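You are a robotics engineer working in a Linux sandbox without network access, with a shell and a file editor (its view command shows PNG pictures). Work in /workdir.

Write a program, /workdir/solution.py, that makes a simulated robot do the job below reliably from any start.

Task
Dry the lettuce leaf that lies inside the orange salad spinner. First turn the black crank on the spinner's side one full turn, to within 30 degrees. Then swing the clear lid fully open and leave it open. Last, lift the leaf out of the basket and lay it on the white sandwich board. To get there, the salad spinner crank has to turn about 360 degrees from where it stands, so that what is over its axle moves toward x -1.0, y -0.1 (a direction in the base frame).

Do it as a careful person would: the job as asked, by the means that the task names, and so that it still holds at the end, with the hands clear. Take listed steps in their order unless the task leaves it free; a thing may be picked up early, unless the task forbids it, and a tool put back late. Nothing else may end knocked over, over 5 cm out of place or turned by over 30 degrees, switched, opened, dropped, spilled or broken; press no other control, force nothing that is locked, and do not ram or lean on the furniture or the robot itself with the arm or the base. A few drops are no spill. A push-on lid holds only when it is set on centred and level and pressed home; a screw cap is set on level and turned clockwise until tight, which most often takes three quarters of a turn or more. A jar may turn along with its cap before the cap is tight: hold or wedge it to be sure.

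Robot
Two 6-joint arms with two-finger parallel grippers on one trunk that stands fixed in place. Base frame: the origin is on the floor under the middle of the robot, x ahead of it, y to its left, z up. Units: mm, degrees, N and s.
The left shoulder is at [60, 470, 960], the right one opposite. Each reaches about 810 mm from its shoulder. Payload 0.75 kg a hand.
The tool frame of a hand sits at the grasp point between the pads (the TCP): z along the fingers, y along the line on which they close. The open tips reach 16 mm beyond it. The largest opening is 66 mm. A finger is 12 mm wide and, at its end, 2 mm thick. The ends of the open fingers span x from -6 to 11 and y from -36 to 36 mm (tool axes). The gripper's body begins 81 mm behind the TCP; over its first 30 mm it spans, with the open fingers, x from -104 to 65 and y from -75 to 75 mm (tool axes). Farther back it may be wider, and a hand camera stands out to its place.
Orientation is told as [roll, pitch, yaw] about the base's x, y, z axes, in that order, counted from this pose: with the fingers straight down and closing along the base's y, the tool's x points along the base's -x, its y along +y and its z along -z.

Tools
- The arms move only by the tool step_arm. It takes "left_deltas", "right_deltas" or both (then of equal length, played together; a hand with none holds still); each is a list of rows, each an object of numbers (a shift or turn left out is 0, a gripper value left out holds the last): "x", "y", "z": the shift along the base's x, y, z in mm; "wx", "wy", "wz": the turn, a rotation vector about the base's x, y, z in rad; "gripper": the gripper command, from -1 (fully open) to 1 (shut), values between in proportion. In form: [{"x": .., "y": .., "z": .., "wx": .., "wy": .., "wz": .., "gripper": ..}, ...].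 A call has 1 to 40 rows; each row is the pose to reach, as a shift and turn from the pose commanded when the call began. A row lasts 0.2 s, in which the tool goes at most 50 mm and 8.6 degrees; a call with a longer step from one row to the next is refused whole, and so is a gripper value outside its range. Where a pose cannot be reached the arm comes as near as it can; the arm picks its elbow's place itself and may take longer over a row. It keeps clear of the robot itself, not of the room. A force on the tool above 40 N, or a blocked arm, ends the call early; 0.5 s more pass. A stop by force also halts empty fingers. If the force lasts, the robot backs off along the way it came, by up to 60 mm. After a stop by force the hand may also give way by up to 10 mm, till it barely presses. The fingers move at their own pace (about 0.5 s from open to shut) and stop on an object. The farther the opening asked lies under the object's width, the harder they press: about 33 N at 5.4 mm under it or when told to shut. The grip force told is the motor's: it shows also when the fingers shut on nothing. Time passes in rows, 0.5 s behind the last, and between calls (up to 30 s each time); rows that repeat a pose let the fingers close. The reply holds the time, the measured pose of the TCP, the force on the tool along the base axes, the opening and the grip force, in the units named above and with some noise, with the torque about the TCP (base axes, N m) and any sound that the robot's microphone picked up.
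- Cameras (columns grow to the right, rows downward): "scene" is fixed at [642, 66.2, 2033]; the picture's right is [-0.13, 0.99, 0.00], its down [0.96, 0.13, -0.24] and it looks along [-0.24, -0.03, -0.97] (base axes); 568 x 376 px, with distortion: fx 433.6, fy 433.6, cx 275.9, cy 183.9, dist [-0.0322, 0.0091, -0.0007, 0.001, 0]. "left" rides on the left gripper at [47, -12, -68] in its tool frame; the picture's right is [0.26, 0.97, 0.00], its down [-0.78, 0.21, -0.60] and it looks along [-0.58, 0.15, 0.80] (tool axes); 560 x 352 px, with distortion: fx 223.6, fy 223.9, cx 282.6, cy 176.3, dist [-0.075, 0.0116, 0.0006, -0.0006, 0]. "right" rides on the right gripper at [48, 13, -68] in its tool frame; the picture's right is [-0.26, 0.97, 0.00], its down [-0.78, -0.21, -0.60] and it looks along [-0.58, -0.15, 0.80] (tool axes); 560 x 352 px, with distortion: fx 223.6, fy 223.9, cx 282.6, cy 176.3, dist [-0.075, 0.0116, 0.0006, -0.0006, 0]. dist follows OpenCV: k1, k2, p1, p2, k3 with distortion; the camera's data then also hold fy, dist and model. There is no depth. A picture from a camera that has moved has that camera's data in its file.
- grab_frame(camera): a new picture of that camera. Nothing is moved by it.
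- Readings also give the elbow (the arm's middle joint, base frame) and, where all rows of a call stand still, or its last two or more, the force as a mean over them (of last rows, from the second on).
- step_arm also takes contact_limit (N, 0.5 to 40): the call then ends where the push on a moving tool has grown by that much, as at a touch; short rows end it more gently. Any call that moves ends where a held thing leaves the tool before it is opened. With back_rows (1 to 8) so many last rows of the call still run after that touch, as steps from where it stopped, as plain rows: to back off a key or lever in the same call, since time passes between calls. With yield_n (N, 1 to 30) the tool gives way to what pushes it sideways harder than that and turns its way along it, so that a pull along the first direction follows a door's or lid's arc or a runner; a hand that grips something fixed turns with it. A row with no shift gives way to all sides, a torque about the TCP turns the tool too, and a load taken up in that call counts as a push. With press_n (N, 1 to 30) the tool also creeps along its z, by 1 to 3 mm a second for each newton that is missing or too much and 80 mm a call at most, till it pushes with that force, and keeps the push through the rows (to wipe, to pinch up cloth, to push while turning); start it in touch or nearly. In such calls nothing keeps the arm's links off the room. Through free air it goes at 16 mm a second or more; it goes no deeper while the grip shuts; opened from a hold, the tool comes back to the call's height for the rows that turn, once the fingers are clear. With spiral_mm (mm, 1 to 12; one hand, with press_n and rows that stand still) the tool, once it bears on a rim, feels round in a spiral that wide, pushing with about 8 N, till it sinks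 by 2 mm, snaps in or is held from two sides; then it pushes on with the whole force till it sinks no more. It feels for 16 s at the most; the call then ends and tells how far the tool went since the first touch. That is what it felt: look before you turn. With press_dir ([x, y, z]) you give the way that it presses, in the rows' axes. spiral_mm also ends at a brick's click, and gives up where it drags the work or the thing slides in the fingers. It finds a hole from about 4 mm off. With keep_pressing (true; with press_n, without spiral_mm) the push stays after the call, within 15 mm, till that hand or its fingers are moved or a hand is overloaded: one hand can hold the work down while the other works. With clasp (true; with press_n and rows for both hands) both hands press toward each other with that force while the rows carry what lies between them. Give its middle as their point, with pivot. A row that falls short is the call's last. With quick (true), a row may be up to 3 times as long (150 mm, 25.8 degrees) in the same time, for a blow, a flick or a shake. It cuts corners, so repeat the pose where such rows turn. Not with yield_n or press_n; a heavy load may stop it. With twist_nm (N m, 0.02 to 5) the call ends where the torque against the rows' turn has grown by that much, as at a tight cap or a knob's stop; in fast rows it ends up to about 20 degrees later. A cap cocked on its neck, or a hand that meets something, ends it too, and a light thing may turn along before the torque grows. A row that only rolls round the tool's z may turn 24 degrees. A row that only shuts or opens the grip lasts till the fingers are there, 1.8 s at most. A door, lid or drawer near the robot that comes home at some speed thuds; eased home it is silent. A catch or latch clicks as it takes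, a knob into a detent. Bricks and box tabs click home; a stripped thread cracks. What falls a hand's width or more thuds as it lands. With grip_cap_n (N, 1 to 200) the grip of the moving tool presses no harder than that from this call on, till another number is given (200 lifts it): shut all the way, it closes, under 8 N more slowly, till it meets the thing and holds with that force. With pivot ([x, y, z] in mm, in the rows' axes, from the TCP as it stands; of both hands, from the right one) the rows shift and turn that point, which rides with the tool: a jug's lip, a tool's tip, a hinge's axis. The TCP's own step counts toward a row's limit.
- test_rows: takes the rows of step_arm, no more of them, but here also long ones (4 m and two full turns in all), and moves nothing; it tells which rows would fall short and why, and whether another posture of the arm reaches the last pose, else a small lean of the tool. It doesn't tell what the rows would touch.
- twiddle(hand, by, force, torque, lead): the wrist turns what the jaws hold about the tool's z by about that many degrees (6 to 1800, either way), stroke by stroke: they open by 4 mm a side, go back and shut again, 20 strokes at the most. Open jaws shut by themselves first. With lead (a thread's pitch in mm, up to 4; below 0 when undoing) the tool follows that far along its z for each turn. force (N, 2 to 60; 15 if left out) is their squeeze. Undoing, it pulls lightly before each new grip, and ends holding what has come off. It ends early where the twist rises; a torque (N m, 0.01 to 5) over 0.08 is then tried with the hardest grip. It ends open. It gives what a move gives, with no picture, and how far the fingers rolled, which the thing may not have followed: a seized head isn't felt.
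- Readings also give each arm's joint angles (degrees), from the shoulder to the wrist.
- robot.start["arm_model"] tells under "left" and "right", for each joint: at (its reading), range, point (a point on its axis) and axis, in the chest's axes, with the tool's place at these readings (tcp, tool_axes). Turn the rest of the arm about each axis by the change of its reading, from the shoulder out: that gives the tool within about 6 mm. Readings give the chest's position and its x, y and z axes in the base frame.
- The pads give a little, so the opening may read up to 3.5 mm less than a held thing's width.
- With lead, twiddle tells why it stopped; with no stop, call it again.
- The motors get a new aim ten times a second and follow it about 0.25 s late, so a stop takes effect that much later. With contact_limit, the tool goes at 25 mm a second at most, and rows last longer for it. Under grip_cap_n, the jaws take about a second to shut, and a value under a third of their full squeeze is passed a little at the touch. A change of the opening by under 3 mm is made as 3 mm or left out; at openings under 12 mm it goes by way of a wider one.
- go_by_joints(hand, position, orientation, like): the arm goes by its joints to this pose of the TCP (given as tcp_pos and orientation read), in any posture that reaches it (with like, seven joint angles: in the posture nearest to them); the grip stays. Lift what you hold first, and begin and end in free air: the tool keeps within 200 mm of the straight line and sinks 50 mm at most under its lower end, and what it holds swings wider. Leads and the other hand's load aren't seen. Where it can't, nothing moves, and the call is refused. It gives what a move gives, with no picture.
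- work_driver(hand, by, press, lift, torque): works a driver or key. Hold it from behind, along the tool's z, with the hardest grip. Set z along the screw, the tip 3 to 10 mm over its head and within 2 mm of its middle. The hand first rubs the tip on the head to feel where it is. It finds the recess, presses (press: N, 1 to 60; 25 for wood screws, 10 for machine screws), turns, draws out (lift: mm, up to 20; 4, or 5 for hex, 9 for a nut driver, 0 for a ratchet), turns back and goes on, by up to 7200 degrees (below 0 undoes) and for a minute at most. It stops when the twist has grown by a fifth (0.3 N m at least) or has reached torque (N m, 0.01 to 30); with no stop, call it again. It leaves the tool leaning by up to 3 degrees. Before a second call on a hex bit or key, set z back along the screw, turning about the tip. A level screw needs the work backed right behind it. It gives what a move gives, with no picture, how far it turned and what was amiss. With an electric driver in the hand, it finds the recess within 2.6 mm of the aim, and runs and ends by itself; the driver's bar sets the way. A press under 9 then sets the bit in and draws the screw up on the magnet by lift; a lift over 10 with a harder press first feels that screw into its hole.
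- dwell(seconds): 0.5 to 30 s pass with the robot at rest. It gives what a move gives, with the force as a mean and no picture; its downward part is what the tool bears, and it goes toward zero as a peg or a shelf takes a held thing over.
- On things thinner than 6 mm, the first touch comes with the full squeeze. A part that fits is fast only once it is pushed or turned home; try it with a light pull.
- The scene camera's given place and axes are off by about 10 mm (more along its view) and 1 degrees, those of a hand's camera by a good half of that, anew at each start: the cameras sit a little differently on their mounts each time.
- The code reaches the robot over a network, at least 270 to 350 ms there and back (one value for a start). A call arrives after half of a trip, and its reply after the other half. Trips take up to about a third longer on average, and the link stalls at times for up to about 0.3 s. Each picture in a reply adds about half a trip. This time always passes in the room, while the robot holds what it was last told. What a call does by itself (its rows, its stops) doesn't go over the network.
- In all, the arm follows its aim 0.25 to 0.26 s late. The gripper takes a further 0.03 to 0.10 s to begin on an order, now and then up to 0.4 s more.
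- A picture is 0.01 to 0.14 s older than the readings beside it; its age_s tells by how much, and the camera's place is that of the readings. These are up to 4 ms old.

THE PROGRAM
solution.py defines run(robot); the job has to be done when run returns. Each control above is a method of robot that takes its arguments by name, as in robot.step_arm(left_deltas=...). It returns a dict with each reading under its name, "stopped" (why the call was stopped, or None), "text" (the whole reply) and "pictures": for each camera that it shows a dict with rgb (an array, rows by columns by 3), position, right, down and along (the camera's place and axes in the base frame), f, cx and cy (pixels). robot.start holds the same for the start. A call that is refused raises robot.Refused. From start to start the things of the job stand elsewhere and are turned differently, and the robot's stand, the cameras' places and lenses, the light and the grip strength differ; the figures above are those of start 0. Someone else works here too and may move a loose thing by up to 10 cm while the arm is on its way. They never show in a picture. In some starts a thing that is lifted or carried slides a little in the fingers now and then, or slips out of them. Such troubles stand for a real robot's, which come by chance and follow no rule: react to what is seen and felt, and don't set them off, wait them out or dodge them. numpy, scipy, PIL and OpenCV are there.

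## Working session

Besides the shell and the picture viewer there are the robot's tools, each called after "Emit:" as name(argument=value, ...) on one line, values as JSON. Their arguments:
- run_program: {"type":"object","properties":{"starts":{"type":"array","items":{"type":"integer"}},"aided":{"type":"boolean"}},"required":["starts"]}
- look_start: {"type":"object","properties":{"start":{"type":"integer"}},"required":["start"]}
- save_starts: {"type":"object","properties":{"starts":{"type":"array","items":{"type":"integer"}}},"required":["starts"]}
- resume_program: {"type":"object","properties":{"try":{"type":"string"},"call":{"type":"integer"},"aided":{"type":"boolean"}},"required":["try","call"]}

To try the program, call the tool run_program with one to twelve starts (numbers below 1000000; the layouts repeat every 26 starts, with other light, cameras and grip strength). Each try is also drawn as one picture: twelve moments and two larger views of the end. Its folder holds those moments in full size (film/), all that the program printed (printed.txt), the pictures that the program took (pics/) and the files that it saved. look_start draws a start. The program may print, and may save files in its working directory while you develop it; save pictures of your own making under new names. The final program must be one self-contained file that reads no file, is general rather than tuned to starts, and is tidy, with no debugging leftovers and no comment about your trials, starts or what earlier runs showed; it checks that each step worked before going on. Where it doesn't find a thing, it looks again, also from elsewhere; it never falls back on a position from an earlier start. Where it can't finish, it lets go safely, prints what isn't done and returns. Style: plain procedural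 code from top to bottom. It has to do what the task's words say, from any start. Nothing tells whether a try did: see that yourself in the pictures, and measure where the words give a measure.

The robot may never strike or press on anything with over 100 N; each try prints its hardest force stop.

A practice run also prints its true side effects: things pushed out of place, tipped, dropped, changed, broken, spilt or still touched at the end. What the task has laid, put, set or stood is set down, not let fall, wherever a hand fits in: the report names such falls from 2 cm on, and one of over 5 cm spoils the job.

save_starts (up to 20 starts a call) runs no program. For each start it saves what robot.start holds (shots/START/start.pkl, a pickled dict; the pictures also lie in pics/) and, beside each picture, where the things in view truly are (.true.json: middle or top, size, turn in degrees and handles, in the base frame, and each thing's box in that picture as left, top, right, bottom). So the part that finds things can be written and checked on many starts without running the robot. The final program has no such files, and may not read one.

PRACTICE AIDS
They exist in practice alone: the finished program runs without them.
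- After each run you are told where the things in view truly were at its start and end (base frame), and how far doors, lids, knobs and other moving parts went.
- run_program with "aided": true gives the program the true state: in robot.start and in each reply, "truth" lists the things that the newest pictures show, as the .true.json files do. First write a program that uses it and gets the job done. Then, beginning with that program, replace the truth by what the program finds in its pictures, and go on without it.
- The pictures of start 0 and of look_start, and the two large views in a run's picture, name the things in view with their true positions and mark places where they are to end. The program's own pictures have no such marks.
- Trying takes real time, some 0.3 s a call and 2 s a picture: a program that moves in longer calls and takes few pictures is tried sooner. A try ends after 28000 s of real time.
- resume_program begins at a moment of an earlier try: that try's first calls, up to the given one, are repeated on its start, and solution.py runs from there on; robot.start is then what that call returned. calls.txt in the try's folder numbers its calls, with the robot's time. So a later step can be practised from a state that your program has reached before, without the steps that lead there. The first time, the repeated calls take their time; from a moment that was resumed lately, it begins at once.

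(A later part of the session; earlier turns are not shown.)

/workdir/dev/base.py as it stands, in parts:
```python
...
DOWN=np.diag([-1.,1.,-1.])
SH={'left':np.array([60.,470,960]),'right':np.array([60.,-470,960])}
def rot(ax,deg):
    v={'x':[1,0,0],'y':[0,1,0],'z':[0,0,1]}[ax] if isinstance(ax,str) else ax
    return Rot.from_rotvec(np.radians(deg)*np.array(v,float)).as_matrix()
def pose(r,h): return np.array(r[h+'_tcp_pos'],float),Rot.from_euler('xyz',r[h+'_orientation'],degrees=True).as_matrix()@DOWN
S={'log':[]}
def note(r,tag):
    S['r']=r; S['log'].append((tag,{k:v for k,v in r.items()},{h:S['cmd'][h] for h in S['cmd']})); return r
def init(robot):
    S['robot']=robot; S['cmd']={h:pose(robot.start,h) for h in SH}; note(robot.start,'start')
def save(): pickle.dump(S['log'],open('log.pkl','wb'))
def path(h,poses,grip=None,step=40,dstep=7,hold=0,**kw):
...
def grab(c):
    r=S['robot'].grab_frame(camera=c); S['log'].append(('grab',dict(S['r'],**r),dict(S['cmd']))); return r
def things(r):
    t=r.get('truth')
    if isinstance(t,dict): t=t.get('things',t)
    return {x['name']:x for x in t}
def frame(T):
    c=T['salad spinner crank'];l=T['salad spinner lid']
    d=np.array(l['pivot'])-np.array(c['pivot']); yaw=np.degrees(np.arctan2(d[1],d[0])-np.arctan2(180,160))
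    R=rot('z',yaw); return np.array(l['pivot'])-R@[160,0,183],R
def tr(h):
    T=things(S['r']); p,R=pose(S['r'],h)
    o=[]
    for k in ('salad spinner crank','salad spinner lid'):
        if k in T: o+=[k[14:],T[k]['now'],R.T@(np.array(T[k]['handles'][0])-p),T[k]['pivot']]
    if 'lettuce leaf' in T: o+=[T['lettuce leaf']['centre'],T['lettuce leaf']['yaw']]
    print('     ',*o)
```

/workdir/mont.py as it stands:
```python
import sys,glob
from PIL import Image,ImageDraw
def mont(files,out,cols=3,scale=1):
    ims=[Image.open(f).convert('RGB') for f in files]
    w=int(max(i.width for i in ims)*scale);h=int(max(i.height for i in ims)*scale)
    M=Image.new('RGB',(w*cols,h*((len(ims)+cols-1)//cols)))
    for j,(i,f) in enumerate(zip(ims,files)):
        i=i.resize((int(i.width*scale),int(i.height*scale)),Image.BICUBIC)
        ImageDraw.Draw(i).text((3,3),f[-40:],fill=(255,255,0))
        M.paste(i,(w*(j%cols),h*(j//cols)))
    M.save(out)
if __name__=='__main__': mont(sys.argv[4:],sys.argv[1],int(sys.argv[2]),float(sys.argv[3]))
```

```bash
cd /workdir; sed 's/ q \[.*//; s/ T \[[^]]*\]//; s/lid -0.0 \[[^]]*\] \[[^]]*\]//' runs/008_start0/printed.txt | head -48| cut -c1-200
```

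```text
at t 8.1 p [ 493.2 -128.   940.4] err [-2.7 -2.5 -8. ] [-0.2  1.4 -0.3] F [-15.8, -9.1, -3.1] open 49.9 0.1
      crank -0.0 [-6.2  0.7 -0.1] [488.0, -78.0, 879.0]  [475.0, 46.0, 776.0] 6.0
45.0 t 14.4 p [ 445.7 -132.3  910.1] err [ -2.5  -0.8 -19.9] [-0.9  2.4  0.2] F [19.1, 10.5, -0.1] open 18.4 7.1
      crank 46.7 [-10.9   0.8  -8.2] [487.0, -79.0, 879.0]  [423.0, 129.0, 776.0] -121.0
      crank 46.7 [-11.5   0.1  -8.9] [487.0, -79.0, 879.0]  [423.0, 129.0, 776.0] -121.0
at t 18.6 p [ 445.7 -133.3  923. ] err [ -2.   -1.6 -20.3] [-0.8  2.4  0.1] F [15.7, 7.2, -3.7] open 50.5 0.0
      crank 46.7 [-4.4  0.2  3.1] [487.0, -79.0, 879.0]  [423.0, 129.0, 776.0] -121.0
91.7 t 24.2 p [ 429.7 -135.5  884.5] err [ 1.3 -1.7  2.4] [ 0.4 -0.3 -0.2] F [4.8, 0.9, 5.3] open 20.6 7.4
      crank 81.3 [-7.3  2.1 -0.4] [487.0, -79.0, 879.0]  [513.0, 67.0, 776.0] 52.0
      crank 82.1 [-7.8  1.6 -0.2] [487.0, -79.0, 879.0]  [515.0, 70.0, 776.0] 56.0
at t 30.1 p [ 425.4 -135.1  884. ] err [ -5.4  -4.  -13.6] [-0.4  2.1 -0. ] F [-4.5, -3.4, -3.3] open 50.4 0.1
      crank 82.1 [-6.3 -2.1 -0.5] [487.0, -79.0, 879.0]  [515.0, 70.0, 776.0] 56.0
127.1 t 35.7 p [ 433.8 -133.8  842.1] err [-7.7 -1.3 -2.7] [0.2 0.8 0.4] F [-12.8, -6.5, 3.4] open 19.5 6.7
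      crank 114.9 [-8.4  1.5 -5. ] [486.0, -79.0, 879.0]  [435.0, 142.0, 776.0] -140.0
      crank 114.9 [-8.9  1.1 -5. ] [486.0, -79.0, 879.0]  [434.0, 142.0, 776.0] -140.0
at t 41.8 p [ 431.6 -133.8  850.6] err [ -6.6  -4.5 -23. ] [-1.2  3.   0.1] F [0.7, 0.2, -9.1] open 50.4 0.0
      crank 114.9 [-3.3 -0.8  1.8] [486.0, -79.0, 879.0]  [434.0, 142.0, 776.0] -140.0
159.9 t 47.4 p [ 460.3 -130.1  817.3] err [-9.1 -0.4 -5.7] [-0.1  1.   0.6] F [-18.9, -7.2, 1.0] open 20.6 5.6
      crank 150.9 [-5.4  2.  -1.9] [486.0, -80.0, 879.0]  [505.0, 58.0, 776.0] 40.0
      crank 151.1 [-5.9  3.8 -0.3] [486.0, -80.0, 879.0]  [505.0, 58.0, 776.0] 41.0
at t 52.6 p [ 459.3 -132.7  821.1] err [ -6.3  -3.9 -22.4] [-0.7  2.7 -0. ] F [10.8, 6.4, -7.0] open 50.4 0.0
      crank 151.1 [-5.2 -0.3  2.5] [486.0, -80.0, 879.0]  [505.0, 58.0, 776.0] 41.0
196.1 t 58.3 p [ 501.1 -128.5  811.9] err [-8.5 -1.5 -9.6] [-0.2  0.9  0.6] F [-21.2, -9.0, 0.5] open 20.6 7.8
      crank 188.5 [-5.6  1.6  0.2] [486.0, -80.0, 879.0]  [429.0, 136.0, 776.0] -132.0
      crank 188.5 [-4.   4.2  2.1] [486.0, -80.0, 879.0]  [429.0, 136.0, 776.0] -132.0
at t 63.5 p [ 498.6 -129.8  809.5] err [ -8.7  -5.7 -28.6] [-0.9  3.  -0. ] F [3.6, 1.4, -8.8] open 49.6 0.1
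      crank 188.5 [-7.9 -0.9 -1.2] [486.0, -80.0, 879.0]  [429.0, 136.0, 776.0] -132.0
233.5 t 69.1 p [ 537.7 -126.8  833.5] err [ -6.   -2.9 -11.8] [-0.4  1.   0.3] F [-22.0, -8.8, -3.1] open 21.8 9.3
      crank 224.5 [-4.   1.1  4.6] [487.0, -81.0, 879.0]  [511.0, 62.0, 776.0] 48.0
      crank 224.8 [-4.7  1.3  4.1] [487.0, -81.0, 879.0]  [512.0, 63.0, 776.0] 50.0
at t 74.8 p [ 535.7 -127.6  825.3] err [ -7.1  -4.5 -22.1] [-0.6  2.7  0.2] F [5.6, 1.5, -4.3] open 49.5 0.1
      crank 224.8 [-9.8 -0.9 -2.6] [487.0, -81.0, 879.0]  [512.0, 63.0, 776.0] 50.0
269.8 t 80.9 p [ 553.4 -127.6  866.3] err [ -4.4  -4.5 -17.5] [-0.8  1.4  0.3] F [-22.8, -11.0, -4.7] open 20.7 6.4
      crank 260.7 [-6.5  0.7  2.4] [485.0, -82.0, 879.0]  [428.0, 134.0, 776.0] -131.0
      crank 260.7 [-4.4  0.8  2.6] [485.0, -82.0, 879.0]  [428.0, 134.0, 776.0] -131.0
at t 86.3 p [ 552.8 -128.2  862.9] err [ -7.2  -4.1 -34.3] [-0.9  3.7  0.2] F [0.5, -0.8, -7.3] open 49.6 0.1
      crank 260.7 [-8.9  0.1 -0.1] [485.0, -82.0, 879.0]  [428.0, 134.0, 776.0] -131.0
305.7 t 92.4 p [ 544.  -133.4  888. ] err [  1.2  -7.1 -33.9] [-1.4  2.7 -0.5] F [29.1, 10.2, -6.1] open 21.6 7.2
      crank 277.6 [-4.8  0.4  4.4] [476.0, -85.0, 879.0]  [426.0, 59.0, 776.0] -49.0
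      crank 277.6 [ 2.2 -1.8  6.6] [476.0, -85.0, 879.0]  [426.0, 59.0, 776.0] -49.0
at t 97.7 p [ 543.1 -132.9  880.5] err [ -5.7  -2.9 -33.1] [-0.9  3.6  0.1] F [-1.4, 0.6, -9.0] open 50.5 0.0
      crank 277.6 [-8.5 -0.4 -2. ] [476.0, -85.0, 879.0]  [426.0, 59.0, 776.0] -49.0
322.6 t 104.2 p [ 523.  -140.6  907. ] err [  3.9  -8.9 -28.6] [-1.   2.8 -1. ] F [23.8, 7.3, -5.3] open 21.8 7.7
      crank 297.4 [-6.6 -0.4  2. ] [465.0, -89.0, 879.0]  [505.0, 54.0, 776.0] 47.0
      crank 297.4 [-0.7 -6.1 -0.2] [465.0, -89.0, 879.0]  [505.0, 54.0, 776.0] 47.0
at t 109.5 p [ 523.9 -140.5  900.3] err [ -2.1  -2.5 -26.1] [-0.7  2.9  0.1] F [24.9, 10.1, -2.2] open 49.8 0.0
      crank 297.4 [-10.3   0.4  -3.4] [465.0, -89.0, 879.0]  [505.0, 54.0, 776.0] 47.0
342.4 t 115.1 p [ 489.9 -145.7  925.8] err [  4.2  -7.7 -20.2] [-0.8  2.1 -1.1] F [22.4, 5.8, -0.1] open 22.6 9.4
```

```bash
cd /workdir; ls runs/008_start0/pics | grep png | tail -14; python3 mont.py m.png 2 1.6 runs/006_start0/pics/020_left.png runs/006_start0/pics/007_right.png $(ls runs/008_start0/pics/*left.png | tail -5 | head -4); python3 - <<'E'
import pickle
L=pickle.load(open('runs/008_start0/log.pkl','rb'))
for t,r,c in L[-8:]:
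    print(t,[l for l in r['text'].split('\n') if not l.startswith(('left','right','chest'))])
E
```

```text
091_right.png
092_scene.png
094_right.png
095_scene.png
099_left.png
104_left.png
105_scene.png
107_left.png
108_scene.png
112_left.png
113_scene.png
116_left.png
117_right.png
118_scene.png
grab ['taken']
grab ['taken']
move ['clock: 140.9', 'heard: thud']
move ['clock: 142.3']
grab ['taken']
grab ['taken']
grab ['taken']
dwell ['clock: 154.3']
```

View /workdir/m.png

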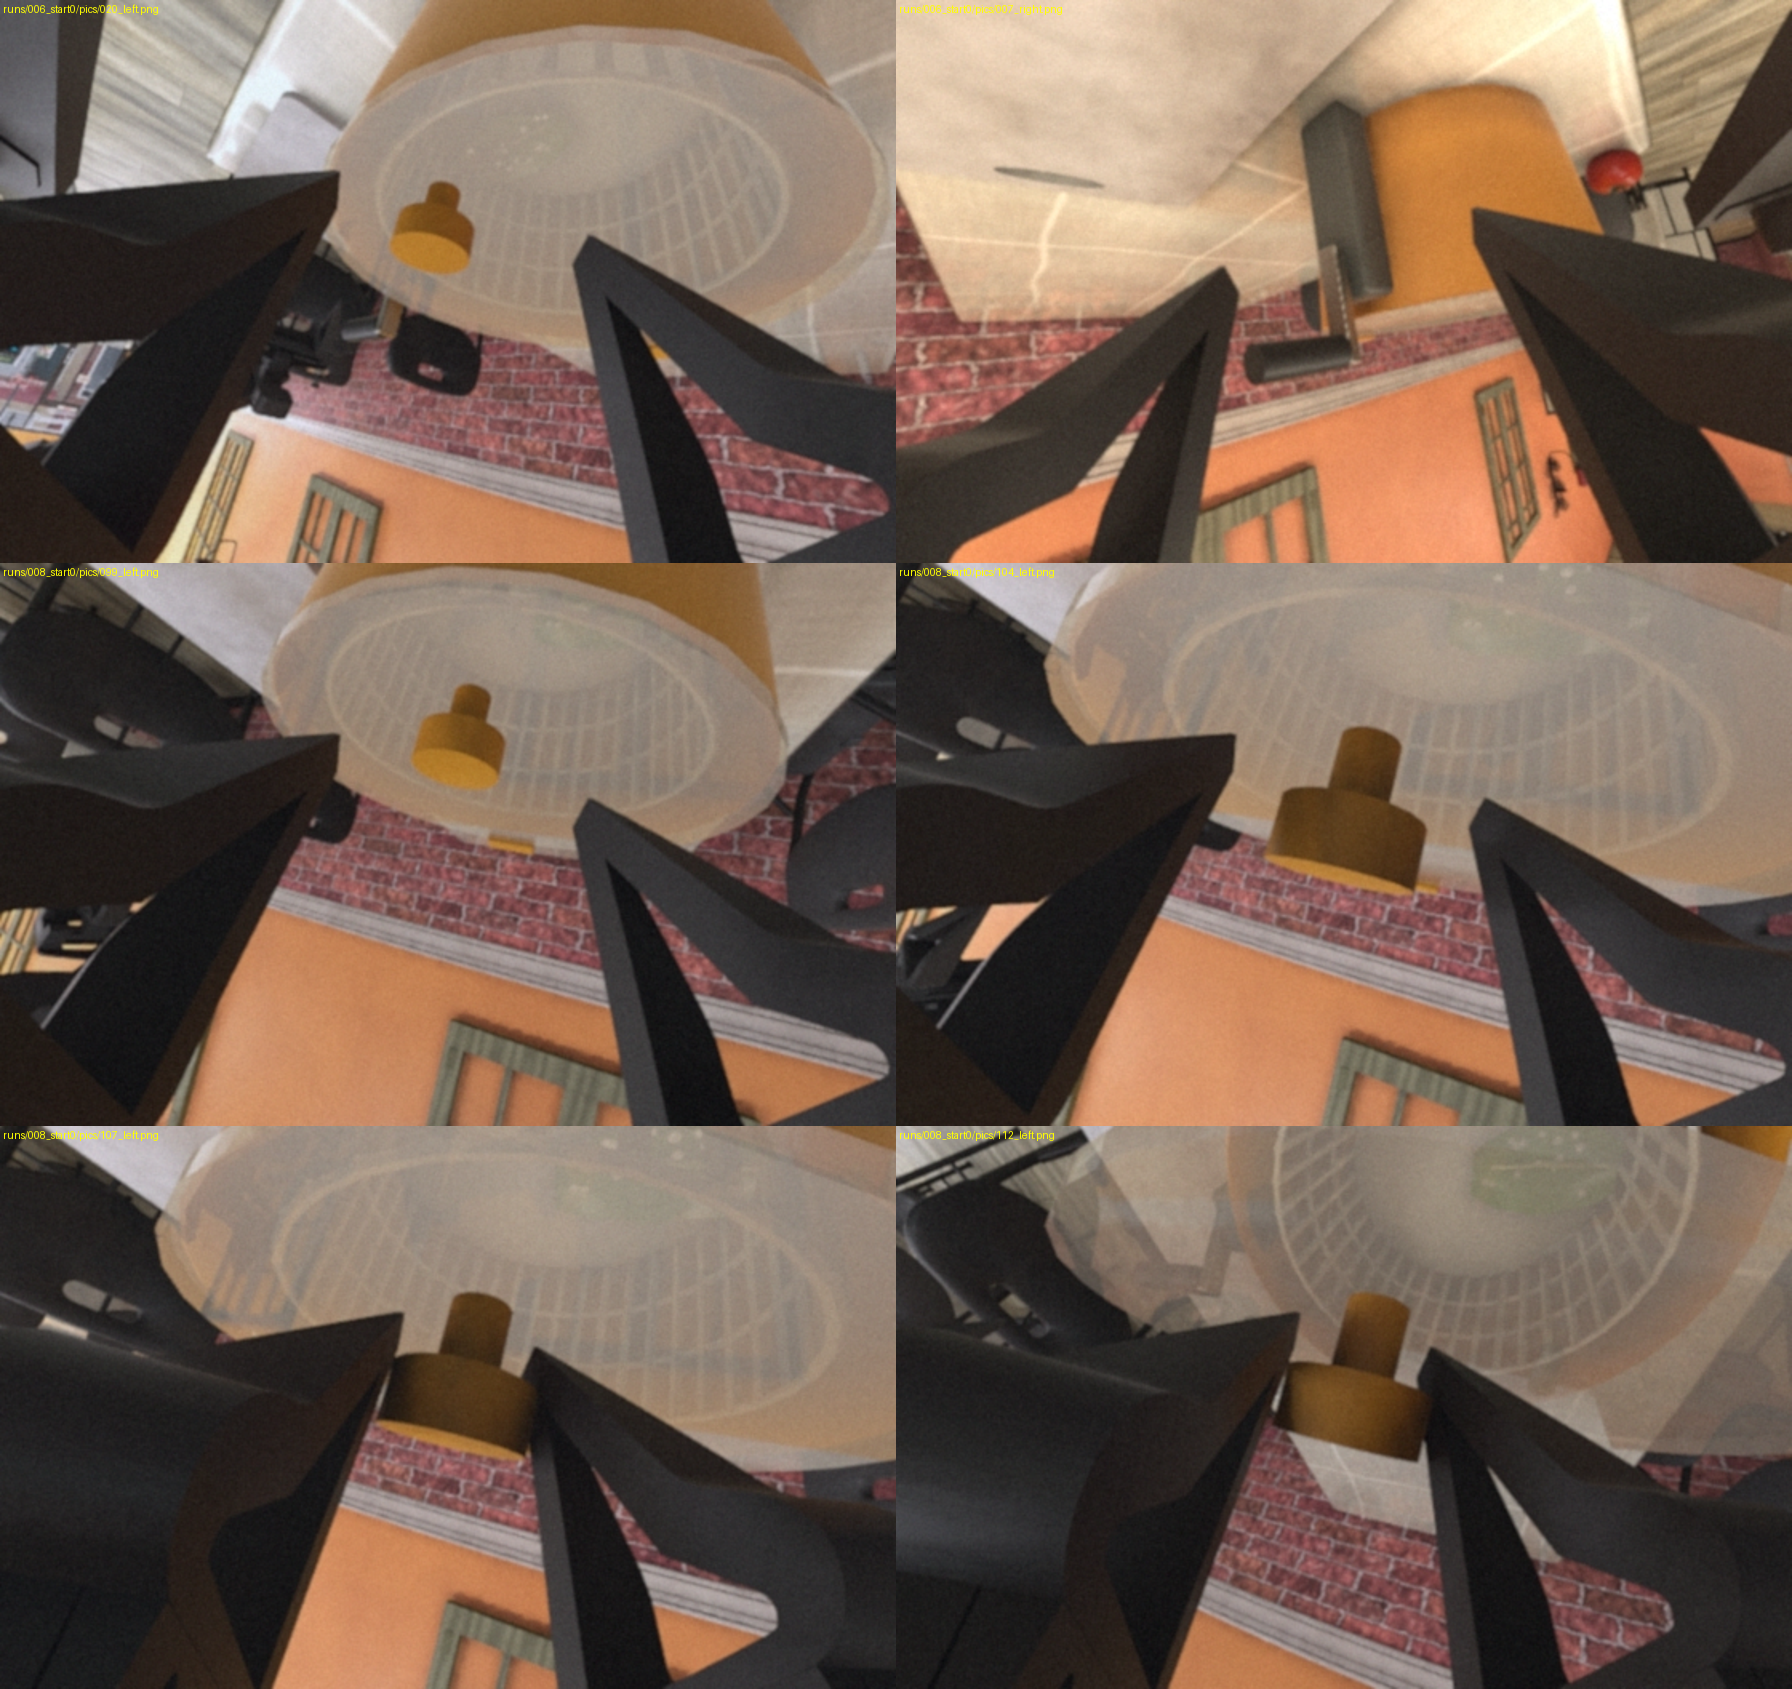

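```bash
cd /workdir; cat >> dev/base.py <<'E'
SG={'right':np.array([1,1,1,1,1,1.]),'left':np.array([-1,1,1,-1,1,-1.])}
def qread(r,h): return np.array(r[h+'_joint angles'])[[0,1,3,4,5,6]]*SG[h]
def fk(h,q):
    A=rot('z',q[0]);B=A@rot('y',q[1]);C=B@rot('y',q[2]);R=C@rot('z',q[3])@rot('y',q[4])@rot('z',q[5])
    return SH[h]+B@[60,0,300]+C@[0,0,300]+199.8*R[:,2],R
def ik(h,p,R,ref=None):
    w=p-199.8*R[:,2]-SH[h];q1=np.degrees(np.arctan2(w[1],w[0]));r=np.hypot(w[0],w[1]);d=np.hypot(r,w[2]);a=np.hypot(60,300)
    q2=np.degrees(np.arctan2(r,w[2])-np.arccos(np.clip((a*a+d*d-9e4)/(2*a*d),-1,1)))-11.31
    q3=np.degrees(np.arccos(np.clip((d*d-a*a-9e4)/(600*a),-1,1)))+11.31
    M=(rot('z',q1)@rot('y',q2+q3)).T@R
    e=np.degrees([np.arctan2(M[1,2],M[0,2]),np.arccos(np.clip(M[2,2],-1,1)),np.arctan2(M[2,1],-M[2,0])])
    e2=(np.array([e[0]+180,-e[1],e[2]+180])+180)%360-180
    if ref is not None and np.abs(e2-ref[3:]).sum()<np.abs(e-ref[3:]).sum(): e=e2
    return np.r_[q1,q2,q3,e]
def qpath(h,qs,**kw): return path(h,[fk(h,q) for q in qs],step=49,dstep=8.4,**kw)
E
cat > dev/e4.py <<'E'
def run(robot):
    init(robot)
    rng=np.random.default_rng(1)
    for h in ('left','right'):
        s=1 if h=='right' else -1
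        for base in ([0,-15,90,0,90,0],[20*s,20,60,20,70,30],[40*s,45,40,-20,40,-30],[10*s,5,100,10,35,0]):
            q0=ik(h,*S['cmd'][h],qread(S['r'],h));q=np.array(base,float)
            qpath(h,np.linspace(q0,q,15)[1:])
            for k in range(10):
                q0=q;q=np.array(base,float)+rng.uniform(-1,1,6)*(5 if k<5 else 2)
                qpath(h,np.linspace(q0,q,4)[1:])
                if k==3: note(robot.dwell(seconds=2),'dwell')
    save()
E
cat dev/base.py dev/e4.py > solution.py
```

```text
(no output)
```

Emit:
run_program(starts=[0,1,2,3], aided=true)

```text
start 0: the program ran to its end; ended at 165 s after 96 calls; force stops 0; side effects: none; picture: runs/009_start0/film.png
truly, at the start (base frame, mm): salad spinner crank middle [491.0, -107.0, 934.0], turned to -0.0 degrees (shut 0.0, open 360.0); salad spinner lid middle [466.0, 101.0, 926.0], turned to -0.0 degrees (shut 0.0, open 100.0); lettuce leaf middle [475.0, 46.0, 776.0], turned 6.0 degrees; board top [523.0, -229.0, 757.0], turned 7.0 degrees; tomato middle [289.0, 294.0, 771.0], turned 6.0 degrees
truly, at the end (base frame, mm): salad spinner crank middle [491.0, -107.0, 934.0], turned to -0.0 degrees (shut 0.0, open 360.0); salad spinner lid middle [466.0, 101.0, 926.0], turned to -0.0 degrees (shut 0.0, open 100.0); lettuce leaf middle [475.0, 46.0, 776.0], turned 6.0 degrees; board top [523.0, -229.0, 757.0], turned 7.0 degrees; sandwich board middle [523.0, -229.0, 751.0], turned 7.0 degrees; tomato middle [289.0, 294.0, 771.0], turned 6.0 degrees; salad spinner basket middle [469.0, 101.0, 802.0], turned to -0.0 degrees (shut 0.0, open 360.0); salad spinner middle [483.0, 90.0, 840.0], turned -84.0 degrees
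truly, parts that move: salad spinner crank turns from 0 (shut) to 360 (open) degrees: -0 at the start, -0 to -0 on the way, -0 at the end; salad spinner lid turns from 0 (shut) to 100 (open) degrees: -0 at the start, -0 to -0 on the way, -0 at the end; salad spinner basket turns from 0 (shut) to 360 (open) degrees: -0 at the start, -0 to -0 on the way, -0 at the end

start 1: the program ran to its end; ended at 175 s after 96 calls; force stops 1, the hardest at 40 N; side effects: none; picture: runs/009_start1/film.png
truly, at the start (base frame, mm): salad spinner crank middle [499.0, 84.0, 937.0], turned to -0.0 degrees (shut 0.0, open 360.0); salad spinner lid middle [510.0, 292.0, 929.0], turned to -0.0 degrees (shut 0.0, open 100.0); lettuce leaf middle [510.0, 237.0, 779.0], turned -4.0 degrees; board top [483.0, -36.0, 760.0], turned -4.0 degrees; tomato middle [368.0, 512.0, 775.0], turned -4.0 degrees; salad spinner basket middle [513.0, 292.0, 805.0], turned to -0.0 degrees (shut 0.0, open 360.0)
truly, at the end (base frame, mm): salad spinner crank middle [499.0, 84.0, 937.0], turned to -0.0 degrees (shut 0.0, open 360.0); salad spinner lid middle [510.0, 292.0, 929.0], turned to -0.0 degrees (shut 0.0, open 100.0); lettuce leaf middle [510.0, 237.0, 779.0], turned -4.0 degrees; board top [483.0, -36.0, 760.0], turned -4.0 degrees; salad spinner basket middle [513.0, 292.0, 805.0], turned to -0.0 degrees (shut 0.0, open 360.0); salad spinner middle [525.0, 279.0, 843.0], turned -94.0 degrees; tomato middle [368.0, 512.0, 775.0], turned -4.0 degrees; sandwich board middle [483.0, -36.0, 755.0], turned -4.0 degrees
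truly, parts that move: salad spinner crank turns from 0 (shut) to 360 (open) degrees: -0 at the start, -0 to -0 on the way, -0 at the end; salad spinner lid turns from 0 (shut) to 100 (open) degrees: -0 at the start, -0 to -0 on the way, -0 at the end; salad spinner basket turns from 0 (shut) to 360 (open) degrees: -0 at the start, -0 to -0 on the way, -0 at the end
STOPPED stopped in row 3 (right hand): the force on the tool passed its limit at 40 N (the readings are from after the stop); the commanded pose is now the measured one

start 2: the program ran to its end; ended at 170 s after 96 calls; force stops 1, the hardest at 40 N; side effects: none; picture: runs/009_start2/film.png
truly, at the start (base frame, mm): salad spinner crank middle [473.0, -59.0, 932.0], turned to -0.0 degrees (shut 0.0, open 360.0); salad spinner lid middle [480.0, 150.0, 924.0], turned to -0.0 degrees (shut 0.0, open 100.0); lettuce leaf middle [481.0, 95.0, 774.0], turned -3.0 degrees; board top [469.0, -171.0, 755.0], turned 177.0 degrees; tomato middle [333.0, 367.0, 769.0], turned -3.0 degrees
truly, at the end (base frame, mm): salad spinner crank middle [473.0, -59.0, 932.0], turned to -0.0 degrees (shut 0.0, open 360.0); salad spinner lid middle [480.0, 150.0, 924.0], turned to -0.0 degrees (shut 0.0, open 100.0); lettuce leaf middle [481.0, 95.0, 774.0], turned -3.0 degrees; board top [469.0, -171.0, 755.0], turned 177.0 degrees; sandwich board middle [469.0, -171.0, 749.0], turned 177.0 degrees; tomato middle [333.0, 367.0, 769.0], turned -3.0 degrees; salad spinner basket middle [483.0, 149.0, 800.0], turned to -0.0 degrees (shut 0.0, open 360.0); salad spinner middle [495.0, 136.0, 838.0], turned -93.0 degrees
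truly, parts that move: salad spinner crank turns from 0 (shut) to 360 (open) degrees: -0 at the start, -0 to -0 on the way, -0 at the end; salad spinner lid turns from 0 (shut) to 100 (open) degrees: -0 at the start, -0 to -0 on the way, -0 at the end; salad spinner basket turns from 0 (shut) to 360 (open) degrees: -0 at the start, -0 to -0 on the way, -0 at the end
STOPPED stopped in row 3 (left hand): the force on the tool passed its limit at 40 N (the readings are from after the stop); the commanded pose is now the measured one

start 3: the program ran to its end; ended at 173 s after 96 calls; force stops 0; side effects: none; picture: runs/009_start3/film.png
truly, at the start (base frame, mm): salad spinner crank middle [530.0, 13.0, 934.0], turned to -0.0 degrees (shut 0.0, open 360.0); salad spinner lid middle [521.0, 222.0, 926.0], turned to -0.0 degrees (shut 0.0, open 100.0); lettuce leaf middle [526.0, 167.0, 776.0], turned 2.0 degrees; board top [529.0, -117.0, 757.0], turned -180.0 degrees; tomato middle [358.0, 427.0, 771.0], turned 2.0 degrees
truly, at the end (base frame, mm): salad spinner crank middle [530.0, 13.0, 934.0], turned to -0.0 degrees (shut 0.0, open 360.0); salad spinner lid middle [521.0, 222.0, 926.0], turned to -0.0 degrees (shut 0.0, open 100.0); lettuce leaf middle [526.0, 167.0, 776.0], turned 2.0 degrees; board top [529.0, -117.0, 757.0], turned -180.0 degrees; salad spinner basket middle [524.0, 222.0, 802.0], turned to -0.0 degrees (shut 0.0, open 360.0); salad spinner middle [537.0, 210.0, 840.0], turned -88.0 degrees; tomato middle [358.0, 427.0, 771.0], turned 2.0 degrees; sandwich board middle [529.0, -117.0, 752.0], turned -180.0 degrees
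truly, parts that move: salad spinner crank turns from 0 (shut) to 360 (open) degrees: -0 at the start, -0 to -0 on the way, -0 at the end; salad spinner lid turns from 0 (shut) to 100 (open) degrees: -0 at the start, -0 to -0 on the way, -0 at the end; salad spinner basket turns from 0 (shut) to 360 (open) degrees: -0 at the start, -0 to -0 on the way, -0 at the end
```

```bash
cd /workdir; python3 -c "import matplotlib; print(matplotlib.__version__)"; cat > fr.py <<'E'
exec(open('dev/base.py').read())
import glob,sys
np.set_printoptions(precision=2,suppress=True,linewidth=200,formatter={'float':lambda x:'%5.1f'%x})
L=pickle.load(open(sys.argv[1]+'/log.pkl','rb'))
for h in ('left',):
    qp=None
    for t,r,c in L:
        q=qread(r,h);qc=ik(h,*c[h],q);qi=ik(h,*pose(r,h),q)
        if qp is not None and (np.abs(qc-qcp).max()>0.01 or (t=='dwell' and np.abs(q-qp).max()>0.05)): print(t,q[1:3],'dq',q-qp,'e',q-qc,'ik-q %.1f'%np.abs(qi-q).max())
        qp=q;qcp=qc
E
python3 fr.py runs/009_start0
```

```text
move [-15.2  90.3] dq [  0.0   4.1  -0.6   0.0 -18.3  -0.2] e [  0.1  -0.2   0.3   0.0   0.5  -0.0] ik-q 0.1
move [-11.0  87.3] dq [  0.1   4.2  -3.0   4.1  -2.4  -0.2] e [  0.1  -0.5   0.9  -0.4  -0.0   0.6] ik-q 0.1
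move [-14.7  90.1] dq [  2.8  -3.7   2.8  -8.4   4.3   0.2] e [ -0.3   1.2  -0.4   0.4  -0.1  -0.4] ik-q 0.2
move [-12.5  88.7] dq [ -4.4   2.2  -1.4   3.4  -5.8  -0.5] e [  0.3  -0.4   0.7  -0.4   0.3   0.5] ik-q 0.2
move [-16.3  92.3] dq [ -1.6  -3.8   3.6  -1.0   2.7   4.9] e [ -0.0   1.1  -0.2   0.3  -0.6  -0.4] ik-q 0.2
dwell [-16.4  92.4] dq [  0.0  -0.1   0.1  -0.2   0.1   0.2] e [ -0.0   1.0  -0.1   0.1  -0.5  -0.2] ik-q 0.1
move [-13.3  91.2] dq [  7.4   3.1  -1.2  -0.1  -2.6   0.3] e [ -0.2  -0.5   0.8   0.0   0.2   0.2] ik-q 0.1
move [-15.5  91.0] dq [ -3.9  -2.2  -0.2   2.9   3.3  -2.9] e [  0.4   1.0   0.5  -0.4  -0.4   0.3] ik-q 0.1
move [-15.4  90.4] dq [ -2.3   0.1  -0.6  -2.1   0.3  -0.6] e [  0.0  -0.5   0.6   0.4  -0.2  -0.0] ik-q 0.2
move [-15.4  91.1] dq [  2.0   0.0   0.7   1.3   0.0  -0.2] e [ -0.2   0.6  -0.3  -0.1   0.4   0.2] ik-q 0.1
move [-14.3  91.2] dq [ -1.6   1.1   0.1   1.2  -1.5   0.0] e [  0.0  -0.6   0.5  -0.0   0.1  -0.0] ik-q 0.2
move [-15.7  91.3] dq [ -0.1  -1.4   0.1   0.5   2.3  -1.1] e [ -0.3   1.0  -0.1   0.2  -0.3   0.2] ik-q 0.1
move [ 19.9  60.8] dq [-18.3  35.6 -30.5  17.6 -21.0  29.9] e [  0.2  -0.1   0.8  -0.8   0.2   0.0] ik-q 0.2
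move [ 17.0  61.6] dq [ -2.1  -2.9   0.8   2.2   2.4  -1.3] e [  0.4   1.9   0.1  -0.8  -0.8   0.9] ik-q 0.1
move [ 21.1  63.3] dq [ -0.7   4.1   1.7   2.3  -6.2   1.4] e [  0.2  -0.3   0.2  -0.9  -0.1   0.3] ik-q 0.1
move [ 21.2  61.9] dq [  6.6   0.1  -1.4  -9.0   4.8   4.6] e [  0.1   2.0   1.0  -0.5  -0.5   0.5] ik-q 0.2
move [ 23.6  62.1] dq [ -0.5   2.4   0.2   2.1   0.8  -7.1] e [  0.2  -0.3   0.5  -0.7  -0.7   0.5] ik-q 0.1
dwell [ 23.6  62.1] dq [  0.0   0.0   0.0   0.1   0.0   0.0] e [  0.2  -0.3   0.5  -0.6  -0.7   0.5] ik-q 0.1
move [ 17.8  63.1] dq [ -0.1  -5.8   1.0  -0.7  -2.9   0.9] e [  0.1   2.2  -0.2  -0.4   0.3   0.3] ik-q 0.1
move [ 18.6  60.6] dq [ -2.4   0.8  -2.5   1.2  -0.3   1.5] e [  0.2  -0.1   1.0  -0.6  -0.2   0.3] ik-q 0.2
move [ 20.3  60.2] dq [ -2.3   1.7  -0.4   2.7   1.1   0.1] e [  0.3  -0.2   0.7  -0.8  -0.7   0.4] ik-q 0.1
move [ 20.6  61.1] dq [  2.7   0.3   0.9  -1.2   0.3  -0.4] e [ -0.1   0.1  -0.1  -0.5   0.0   0.9] ik-q 0.2
move [ 20.6  59.7] dq [  0.6   0.0  -1.4  -1.0  -0.9   1.4] e [  0.0   1.6   0.7  -0.4   0.3   0.0] ik-q 0.2
move [ 20.5  59.8] dq [ -1.1  -0.1   0.1   1.3   0.7  -0.9] e [  0.1   2.0   0.3  -0.5  -0.7   0.4] ik-q 0.1
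move [ 45.4  40.6] dq [-21.2  24.9 -19.2 -37.7 -29.8 -61.4] e [ -0.3   0.4   0.6   1.5   0.2  -1.2] ik-q 0.3
move [ 48.5  42.7] dq [  0.8   3.1   2.1  -2.0  -1.0  -0.4] e [ -0.4   0.1   0.4   0.8  -0.3  -0.3] ik-q 0.2
move [ 44.9  38.5] dq [ -4.5  -3.6  -4.2  -0.2  -1.1   1.2] e [ -0.1   2.9   0.7   1.2  -0.0  -1.2] ik-q 0.2
move [ 47.5  43.9] dq [  8.3   2.6   5.4   3.8   1.7   4.1] e [ -0.4  -0.2   1.0   0.5  -1.2  -0.5] ik-q 0.3
move [ 47.5  37.5] dq [ -2.4   0.0  -6.4  -2.5  -3.0  -7.4] e [  0.0   2.5   1.7   0.7  -0.3  -0.0] ik-q 0.2
dwell [ 47.5  37.3] dq [  0.0   0.0  -0.2  -0.1   0.0   0.0] e [  0.0   2.5   1.5   0.6  -0.3  -0.0] ik-q 0.2
move [ 47.8  38.8] dq [ -1.9   0.3   1.5   2.8   2.4  -0.5] e [ -0.1  -0.1   0.8   0.6  -1.1  -0.7] ik-q 0.1
move [ 47.2  39.8] dq [  1.5  -0.6   1.0  -0.9  -1.1   4.2] e [ -0.4   2.6   0.6   1.0  -0.4  -0.9] ik-q 0.2
move [ 47.1  39.9] dq [ -2.8  -0.1   0.1  -0.5   0.5   1.4] e [ -0.1   2.5   1.0   0.5  -1.0  -0.5] ik-q 0.2
move [ 47.0  40.6] dq [  1.5  -0.1   0.7  -1.8   0.3  -0.2] e [ -0.3   1.2   0.5   0.9  -0.7  -0.6] ik-q 0.2
move [ 46.9  41.7] dq [ -1.6  -0.1   1.1   0.1   0.9  -2.1] e [ -0.2  -0.1   0.7   0.8  -0.8  -0.4] ik-q 0.3
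move [ 47.2  39.1] dq [  0.5   0.3  -2.6   0.5   1.5  -0.5] e [ -0.4   2.2   1.0   0.7  -0.6  -0.5] ik-q 0.2
move [  6.7 100.2] dq [ 30.5 -40.5  61.1  29.6  -6.3  30.7] e [ -0.4   1.7   0.2   0.3   0.0  -0.7] ik-q 0.1
move [  6.1  98.2] dq [  2.7  -0.6  -2.0   3.5  -4.8  -1.2] e [ -0.2   1.7   1.1  -0.3   0.0   0.1] ik-q 0.2
move [  3.9 103.8] dq [  2.6  -2.2   5.6  -2.7   7.2   3.3] e [ -0.1   1.3   0.3   0.0  -0.7   0.1] ik-q 0.1
move [  7.4  96.2] dq [ -6.3   3.5  -7.6  -1.3  -3.4  -1.7] e [ -0.0  -0.2   0.9   0.3   0.3  -0.1] ik-q 0.2
move [  4.0 100.6] dq [ -2.2  -3.4   4.4  -0.9   3.3   1.1] e [  0.1   1.8  -0.0   0.0  -0.6  -0.3] ik-q 0.1
dwell [  3.9 100.7] dq [  0.0  -0.1   0.1   0.0   0.1   0.3] e [  0.1   1.7   0.1   0.0  -0.5   0.0] ik-q 0.1
move [  7.0 101.3] dq [  6.9   3.1   0.6  -0.9   0.2  -3.4] e [ -0.3  -0.3   0.3   0.1  -0.2   0.2] ik-q 0.2
move [  7.2 101.3] dq [ -5.0   0.2   0.0   3.4  -2.6   2.2] e [ -0.0   0.3   1.1   0.3  -0.1  -0.5] ik-q 0.1
move [  5.4 101.3] dq [ -0.1  -1.8   0.0  -1.4  -1.3   2.1] e [  0.1   1.7   0.6  -0.3   0.1   0.2] ik-q 0.1
move [  5.4  99.5] dq [  0.4   0.0  -1.8   0.5   0.0  -2.8] e [ -0.0   0.4   0.9  -0.4  -0.4   0.7] ik-q 0.2
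move [  5.3  99.5] dq [ -0.3  -0.1   0.0  -0.4   0.4   2.5] e [  0.1   1.6   0.7  -0.0  -0.7  -0.1] ik-q 0.2
move [  5.9 100.9] dq [  3.5   0.6   1.4   0.6   2.0  -2.6] e [ -0.0  -0.3   0.2  -0.7  -0.7   1.0] ik-q 0.2Traceback (most recent call last):
  File "<string>", line 1, in <module>
    import matplotlib; print(matplotlib.__version__)
    ^^^^^^^^^^^^^^^^^
ModuleNotFoundError: No module named 'matplotlib'
```

```bash
cd /workdir; cat > fr2.py <<'E'
exec(open('dev/base.py').read())
import glob,sys
from scipy.optimize import least_squares
np.set_printoptions(precision=2,suppress=True,linewidth=200,formatter={'float':lambda x:'%5.2f'%x})
def load(q):
    a=np.radians(q);p,R=fk('left',np.r_[0,q[1:]])
    s2=np.sin(a[1]+.197);s3=np.sin(a[1]+a[2])
    return np.array([0,s2*.6+s3*.3+R[0,2]*.1,s3*.75+R[0,2]*.25,0,0,0])
for d in sorted(glob.glob('runs/009*')):
  L=pickle.load(open(d+'/log.pkl','rb'))
  for h in ('left','right'):
    qp=None;D=[]
    for t,r,c in L:
        q=qread(r,h);qc=ik(h,*c[h],q)
        if r['stopped'] and h in r['stopped']: print('  stop',q,r[h+'_force']);break
        if qp is not None and np.abs(qc-qcp).max()>0.01: D.append((q,q-qp,c[h],pose(r,h),r[h+'_force']))
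        qp=q;qcp=qc
    def res(x):
        o=[]
        for q,dq,c,m,_ in D:
            e=ik(h,*m,q)-ik(h,c[0]+x[:3],c[1]@Rot.from_rotvec(np.radians(x[3:6])).as_matrix(),q)
            g=load(q)
            pred=np.r_[0,x[6:8],0,0,0]*g-np.sign(dq)*(x[8:14]+np.r_[0,x[14:16],0,0,0]*abs(g))
            o.append((e-pred)*(abs(dq)>.6))
        return np.r_[np.ravel(o),x[:3]*.02]
    s=least_squares(res,np.zeros(16),loss='soft_l1',f_scale=.2)
    print(d,h,'off',s.x[:6],'sag',s.x[6:8],'fr',s.x[8:14],'frl',s.x[14:],'rms',s.fun[:-3].reshape(-1,6).std(0),max(np.linalg.norm(x[4]) for x in D).round(), L[0][1][h+'_tcp_pos'],L[0][1][h+'_orientation'])
E
python3 fr2.py
```

```text
runs/009_start0 left off [-0.60 -0.46  3.30  0.01 -0.67  0.03] sag [ 1.99  0.58] fr [ 0.14  0.50  1.90  0.18  0.35  0.20] frl [ 0.96 -1.75] rms [ 0.11  0.10  0.20  0.20  0.15  0.26] 35.0 [300.5, 470.6, 1157.6] [0.0, 0.4, 0.0]
runs/009_start0 right off [-0.47  0.18  3.60  0.07 -0.72 -0.03] sag [ 1.94  0.80] fr [ 0.17  0.53 -0.34  0.14  0.31  0.21] frl [ 1.24  1.09] rms [ 0.09  0.09  0.18  0.19  0.17  0.21] 38.0 [300.0, -469.8, 1157.8] [0.1, 0.4, -0.1]
runs/009_start1 left off [-0.95 -0.19  3.64  0.07 -0.66 -0.04] sag [ 2.11  0.70] fr [ 0.14  0.58  1.70  0.23  0.32  0.23] frl [ 0.77 -1.70] rms [ 0.09  0.31  0.65  0.16  0.31  0.26] 27.0 [300.5, 469.9, 1157.8] [0.2, 0.4, 0.1]
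  stop [40.80 46.80 41.50 -20.60 39.30 -29.20] [-5.5, -5.6, -3.0]
runs/009_start1 right off [-0.43  0.85  3.58 -0.15 -0.65  0.09] sag [ 1.96  0.63] fr [ 0.18  0.52  4.13  0.16  0.37  0.17] frl [ 0.76 -4.42] rms [ 0.15  0.17  0.31  0.17  0.24  0.19] 36.0 [299.7, -470.8, 1157.4] [-0.1, 0.5, 0.0]
  stop [-38.60 47.30 40.40 -17.50 37.80 -30.20] [16.7, -12.5, 6.6]
runs/009_start2 left off [-0.95 -0.26  3.54  0.06 -0.67  0.03] sag [ 2.24  0.62] fr [ 0.15  0.54  1.29  0.25  0.29  0.18] frl [ 1.14 -1.07] rms [ 0.11  0.14  0.39  0.20  0.17  0.18] 27.0 [299.8, 469.6, 1157.3] [0.0, 0.5, 0.1]
runs/009_start2 right off [-1.10 -0.39  3.63  0.06 -0.74 -0.01] sag [ 2.31  0.47] fr [ 0.18  0.60  1.46  0.21  0.32  0.09] frl [ 0.89 -1.18] rms [ 0.12  0.16  0.41  0.21  0.32  0.26] 39.0 [299.9, -470.2, 1157.5] [0.1, 0.4, -0.3]
runs/009_start3 left off [-0.15 -0.58  3.48  0.04 -0.69 -0.01] sag [ 1.94  0.80] fr [ 0.10  0.42  0.87  0.21  0.34  0.26] frl [ 1.40 -0.52] rms [ 0.14  0.13  0.42  0.17  0.17  0.25] 36.0 [300.4, 470.7, 1157.8] [0.0, 0.4, 0.0]
runs/009_start3 right off [-1.28  0.14  3.61 -0.01 -0.72 -0.01] sag [ 2.21  0.72] fr [ 0.18  0.58 -0.68  0.19  0.23  0.20] frl [ 0.91  1.38] rms [ 0.12  0.18  0.28  0.17  0.21  0.21] 38.0 [300.0, -469.6, 1158.0] [0.1, 0.4, -0.1]
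```

```bash
cd /workdir; cat >> dev/base.py <<'E'
def band(q):
    a=np.radians(q);out=fk('left',np.r_[0,q[1:]])[1][0,2]
    s2=np.sin(a[1]+.197);s3=np.sin(a[1]+a[2])
    g2=s2*.6+s3*.3+out*.1;g3=s3*.75+out*.25
    return np.array([0,2.0*g2,.7*g3,0,0,0]),np.array([.15,.5+1.0*abs(g2),.45,.15,.3,.15])
def init2(robot):
    init(robot)
    for h in SH:
        q=ik(h,*pose(robot.start,h),qread(robot.start,h)); S['cmd'][h]=fk(h,q-band(q)[0]*.8)
def follow(h,qs,**kw):
    at=ik(h,*pose(S['r'],h),qread(S['r'],h));C=[]
    sag,fr=band(at); s=np.clip((ik(h,*S['cmd'][h],at)-at+sag)/fr,-1,1)
    for q in qs:
        s=np.clip(s+(q-at)/0.06,-1,1);at=q;sag,fr=band(q);C.append(q-sag+s*fr)
    S['des']=fk(h,qs[-1])
    return qpath(h,C,**kw)
def line(h,poses,step=25,dstep=5,**kw):
    p0,R0=pose(S['r'],h);q=qread(S['r'],h);qs=[]
    for p,R in poses:
        w=Rot.from_matrix(R@R0.T).as_rotvec()
        n=max(1,int(np.ceil(max(np.linalg.norm(p-p0)/step,np.degrees(np.linalg.norm(w))/dstep))))
        for k in range(1,n+1):
            q=ik(h,p0+(p-p0)*k/n,Rot.from_rotvec(w*k/n).as_matrix()@R0,q);qs.append(q)
        p0,R0=p,R
    return follow(h,qs,**kw)
def show(h,tag=''):
    r=S['r'];p,R=pose(r,h);pc,Rc=S['des']
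    print(tag,'t',r['clock'],'err',p-pc,'F',r[h+'_force'],'open',r[h+'_opening'],r[h+'_finger_force'],'q',qread(r,h).round(),r.get('heard',''))
def look(h,eye,target,up):
    ax={'left':np.array([[.26,.97,0],[-.78,.21,-.6],[-.58,.15,.8]]),'right':np.array([[-.26,.97,0],[-.78,-.21,-.6],[-.58,-.15,.8]])}[h]
    a=np.array(target,float)-eye;a/=np.linalg.norm(a);d=up-a*(a@up);d/=np.linalg.norm(d)
    R=Rot.from_matrix(np.array([np.cross(d,a),d,a]).T@ax).as_matrix()
    return eye-R@[47.5,-12.5 if h=='left' else 12.5,-68],R
E
cat > dev/e5.py <<'E'
def run(robot):
    init2(robot)
    O,F=frame(things(robot.start))
    W=lambda *v:O+F@np.array(v,float)
    h='right'
    for top in (50,62):
        R=F@rot('z',-15)@rot('y',-70)@DOWN
        line(h,[(W(-100,0,290)-R[:,2]*20,R)]);show(h);grab(h)
        line(h,[(W(-100,0,212),R)],step=15);show(h);tr(h);grab(h)
        path(h,[S['cmd'][h]],grip=0,hold=3,grip_cap_n=15)
        L=lambda a:(O+F@(np.array([160,0,183])+rot('y',a)@[-260,0,29]),F@rot('y',a*.7)@F.T@R)
        line(h,[L(a) for a in np.linspace(0,top,20)]);show(h);tr(h);grab('scene')
        path(h,[S['cmd'][h]],grip=66);show(h);tr(h)
        note(robot.dwell(seconds=.5),'dwell');show(h);tr(h)
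        note(robot.dwell(seconds=3),'dwell');show(h);tr(h)
        if things(S['r'])['salad spinner lid']['now']>5: save();return
    line(h,[(np.array([300,-400,1250.]),rot('y',-30)@DOWN)])
    R=rot('x',90)@rot('z',90)@DOWN
    P=np.array([300,60,1150.])
    line(h,[(P,R)]);show(h)
    line('left',[(np.array([300,300,1350.]),rot('z',-45)@rot('y',-20)@DOWN),(np.array([330,50,1270.]),rot('z',-60)@rot('y',-5)@DOWN)]);show('left')
    for k in range(6):
        grab('left');grab('scene')
        q=qread(S['r'],h);q2=q.copy();q2[5]=-150+k*60
        follow(h,np.linspace(q,q2,14));show(h)
    grab('left');grab('scene')
    save()
E
cat dev/base.py dev/e5.py > solution.py
```

```text
(no output)
```

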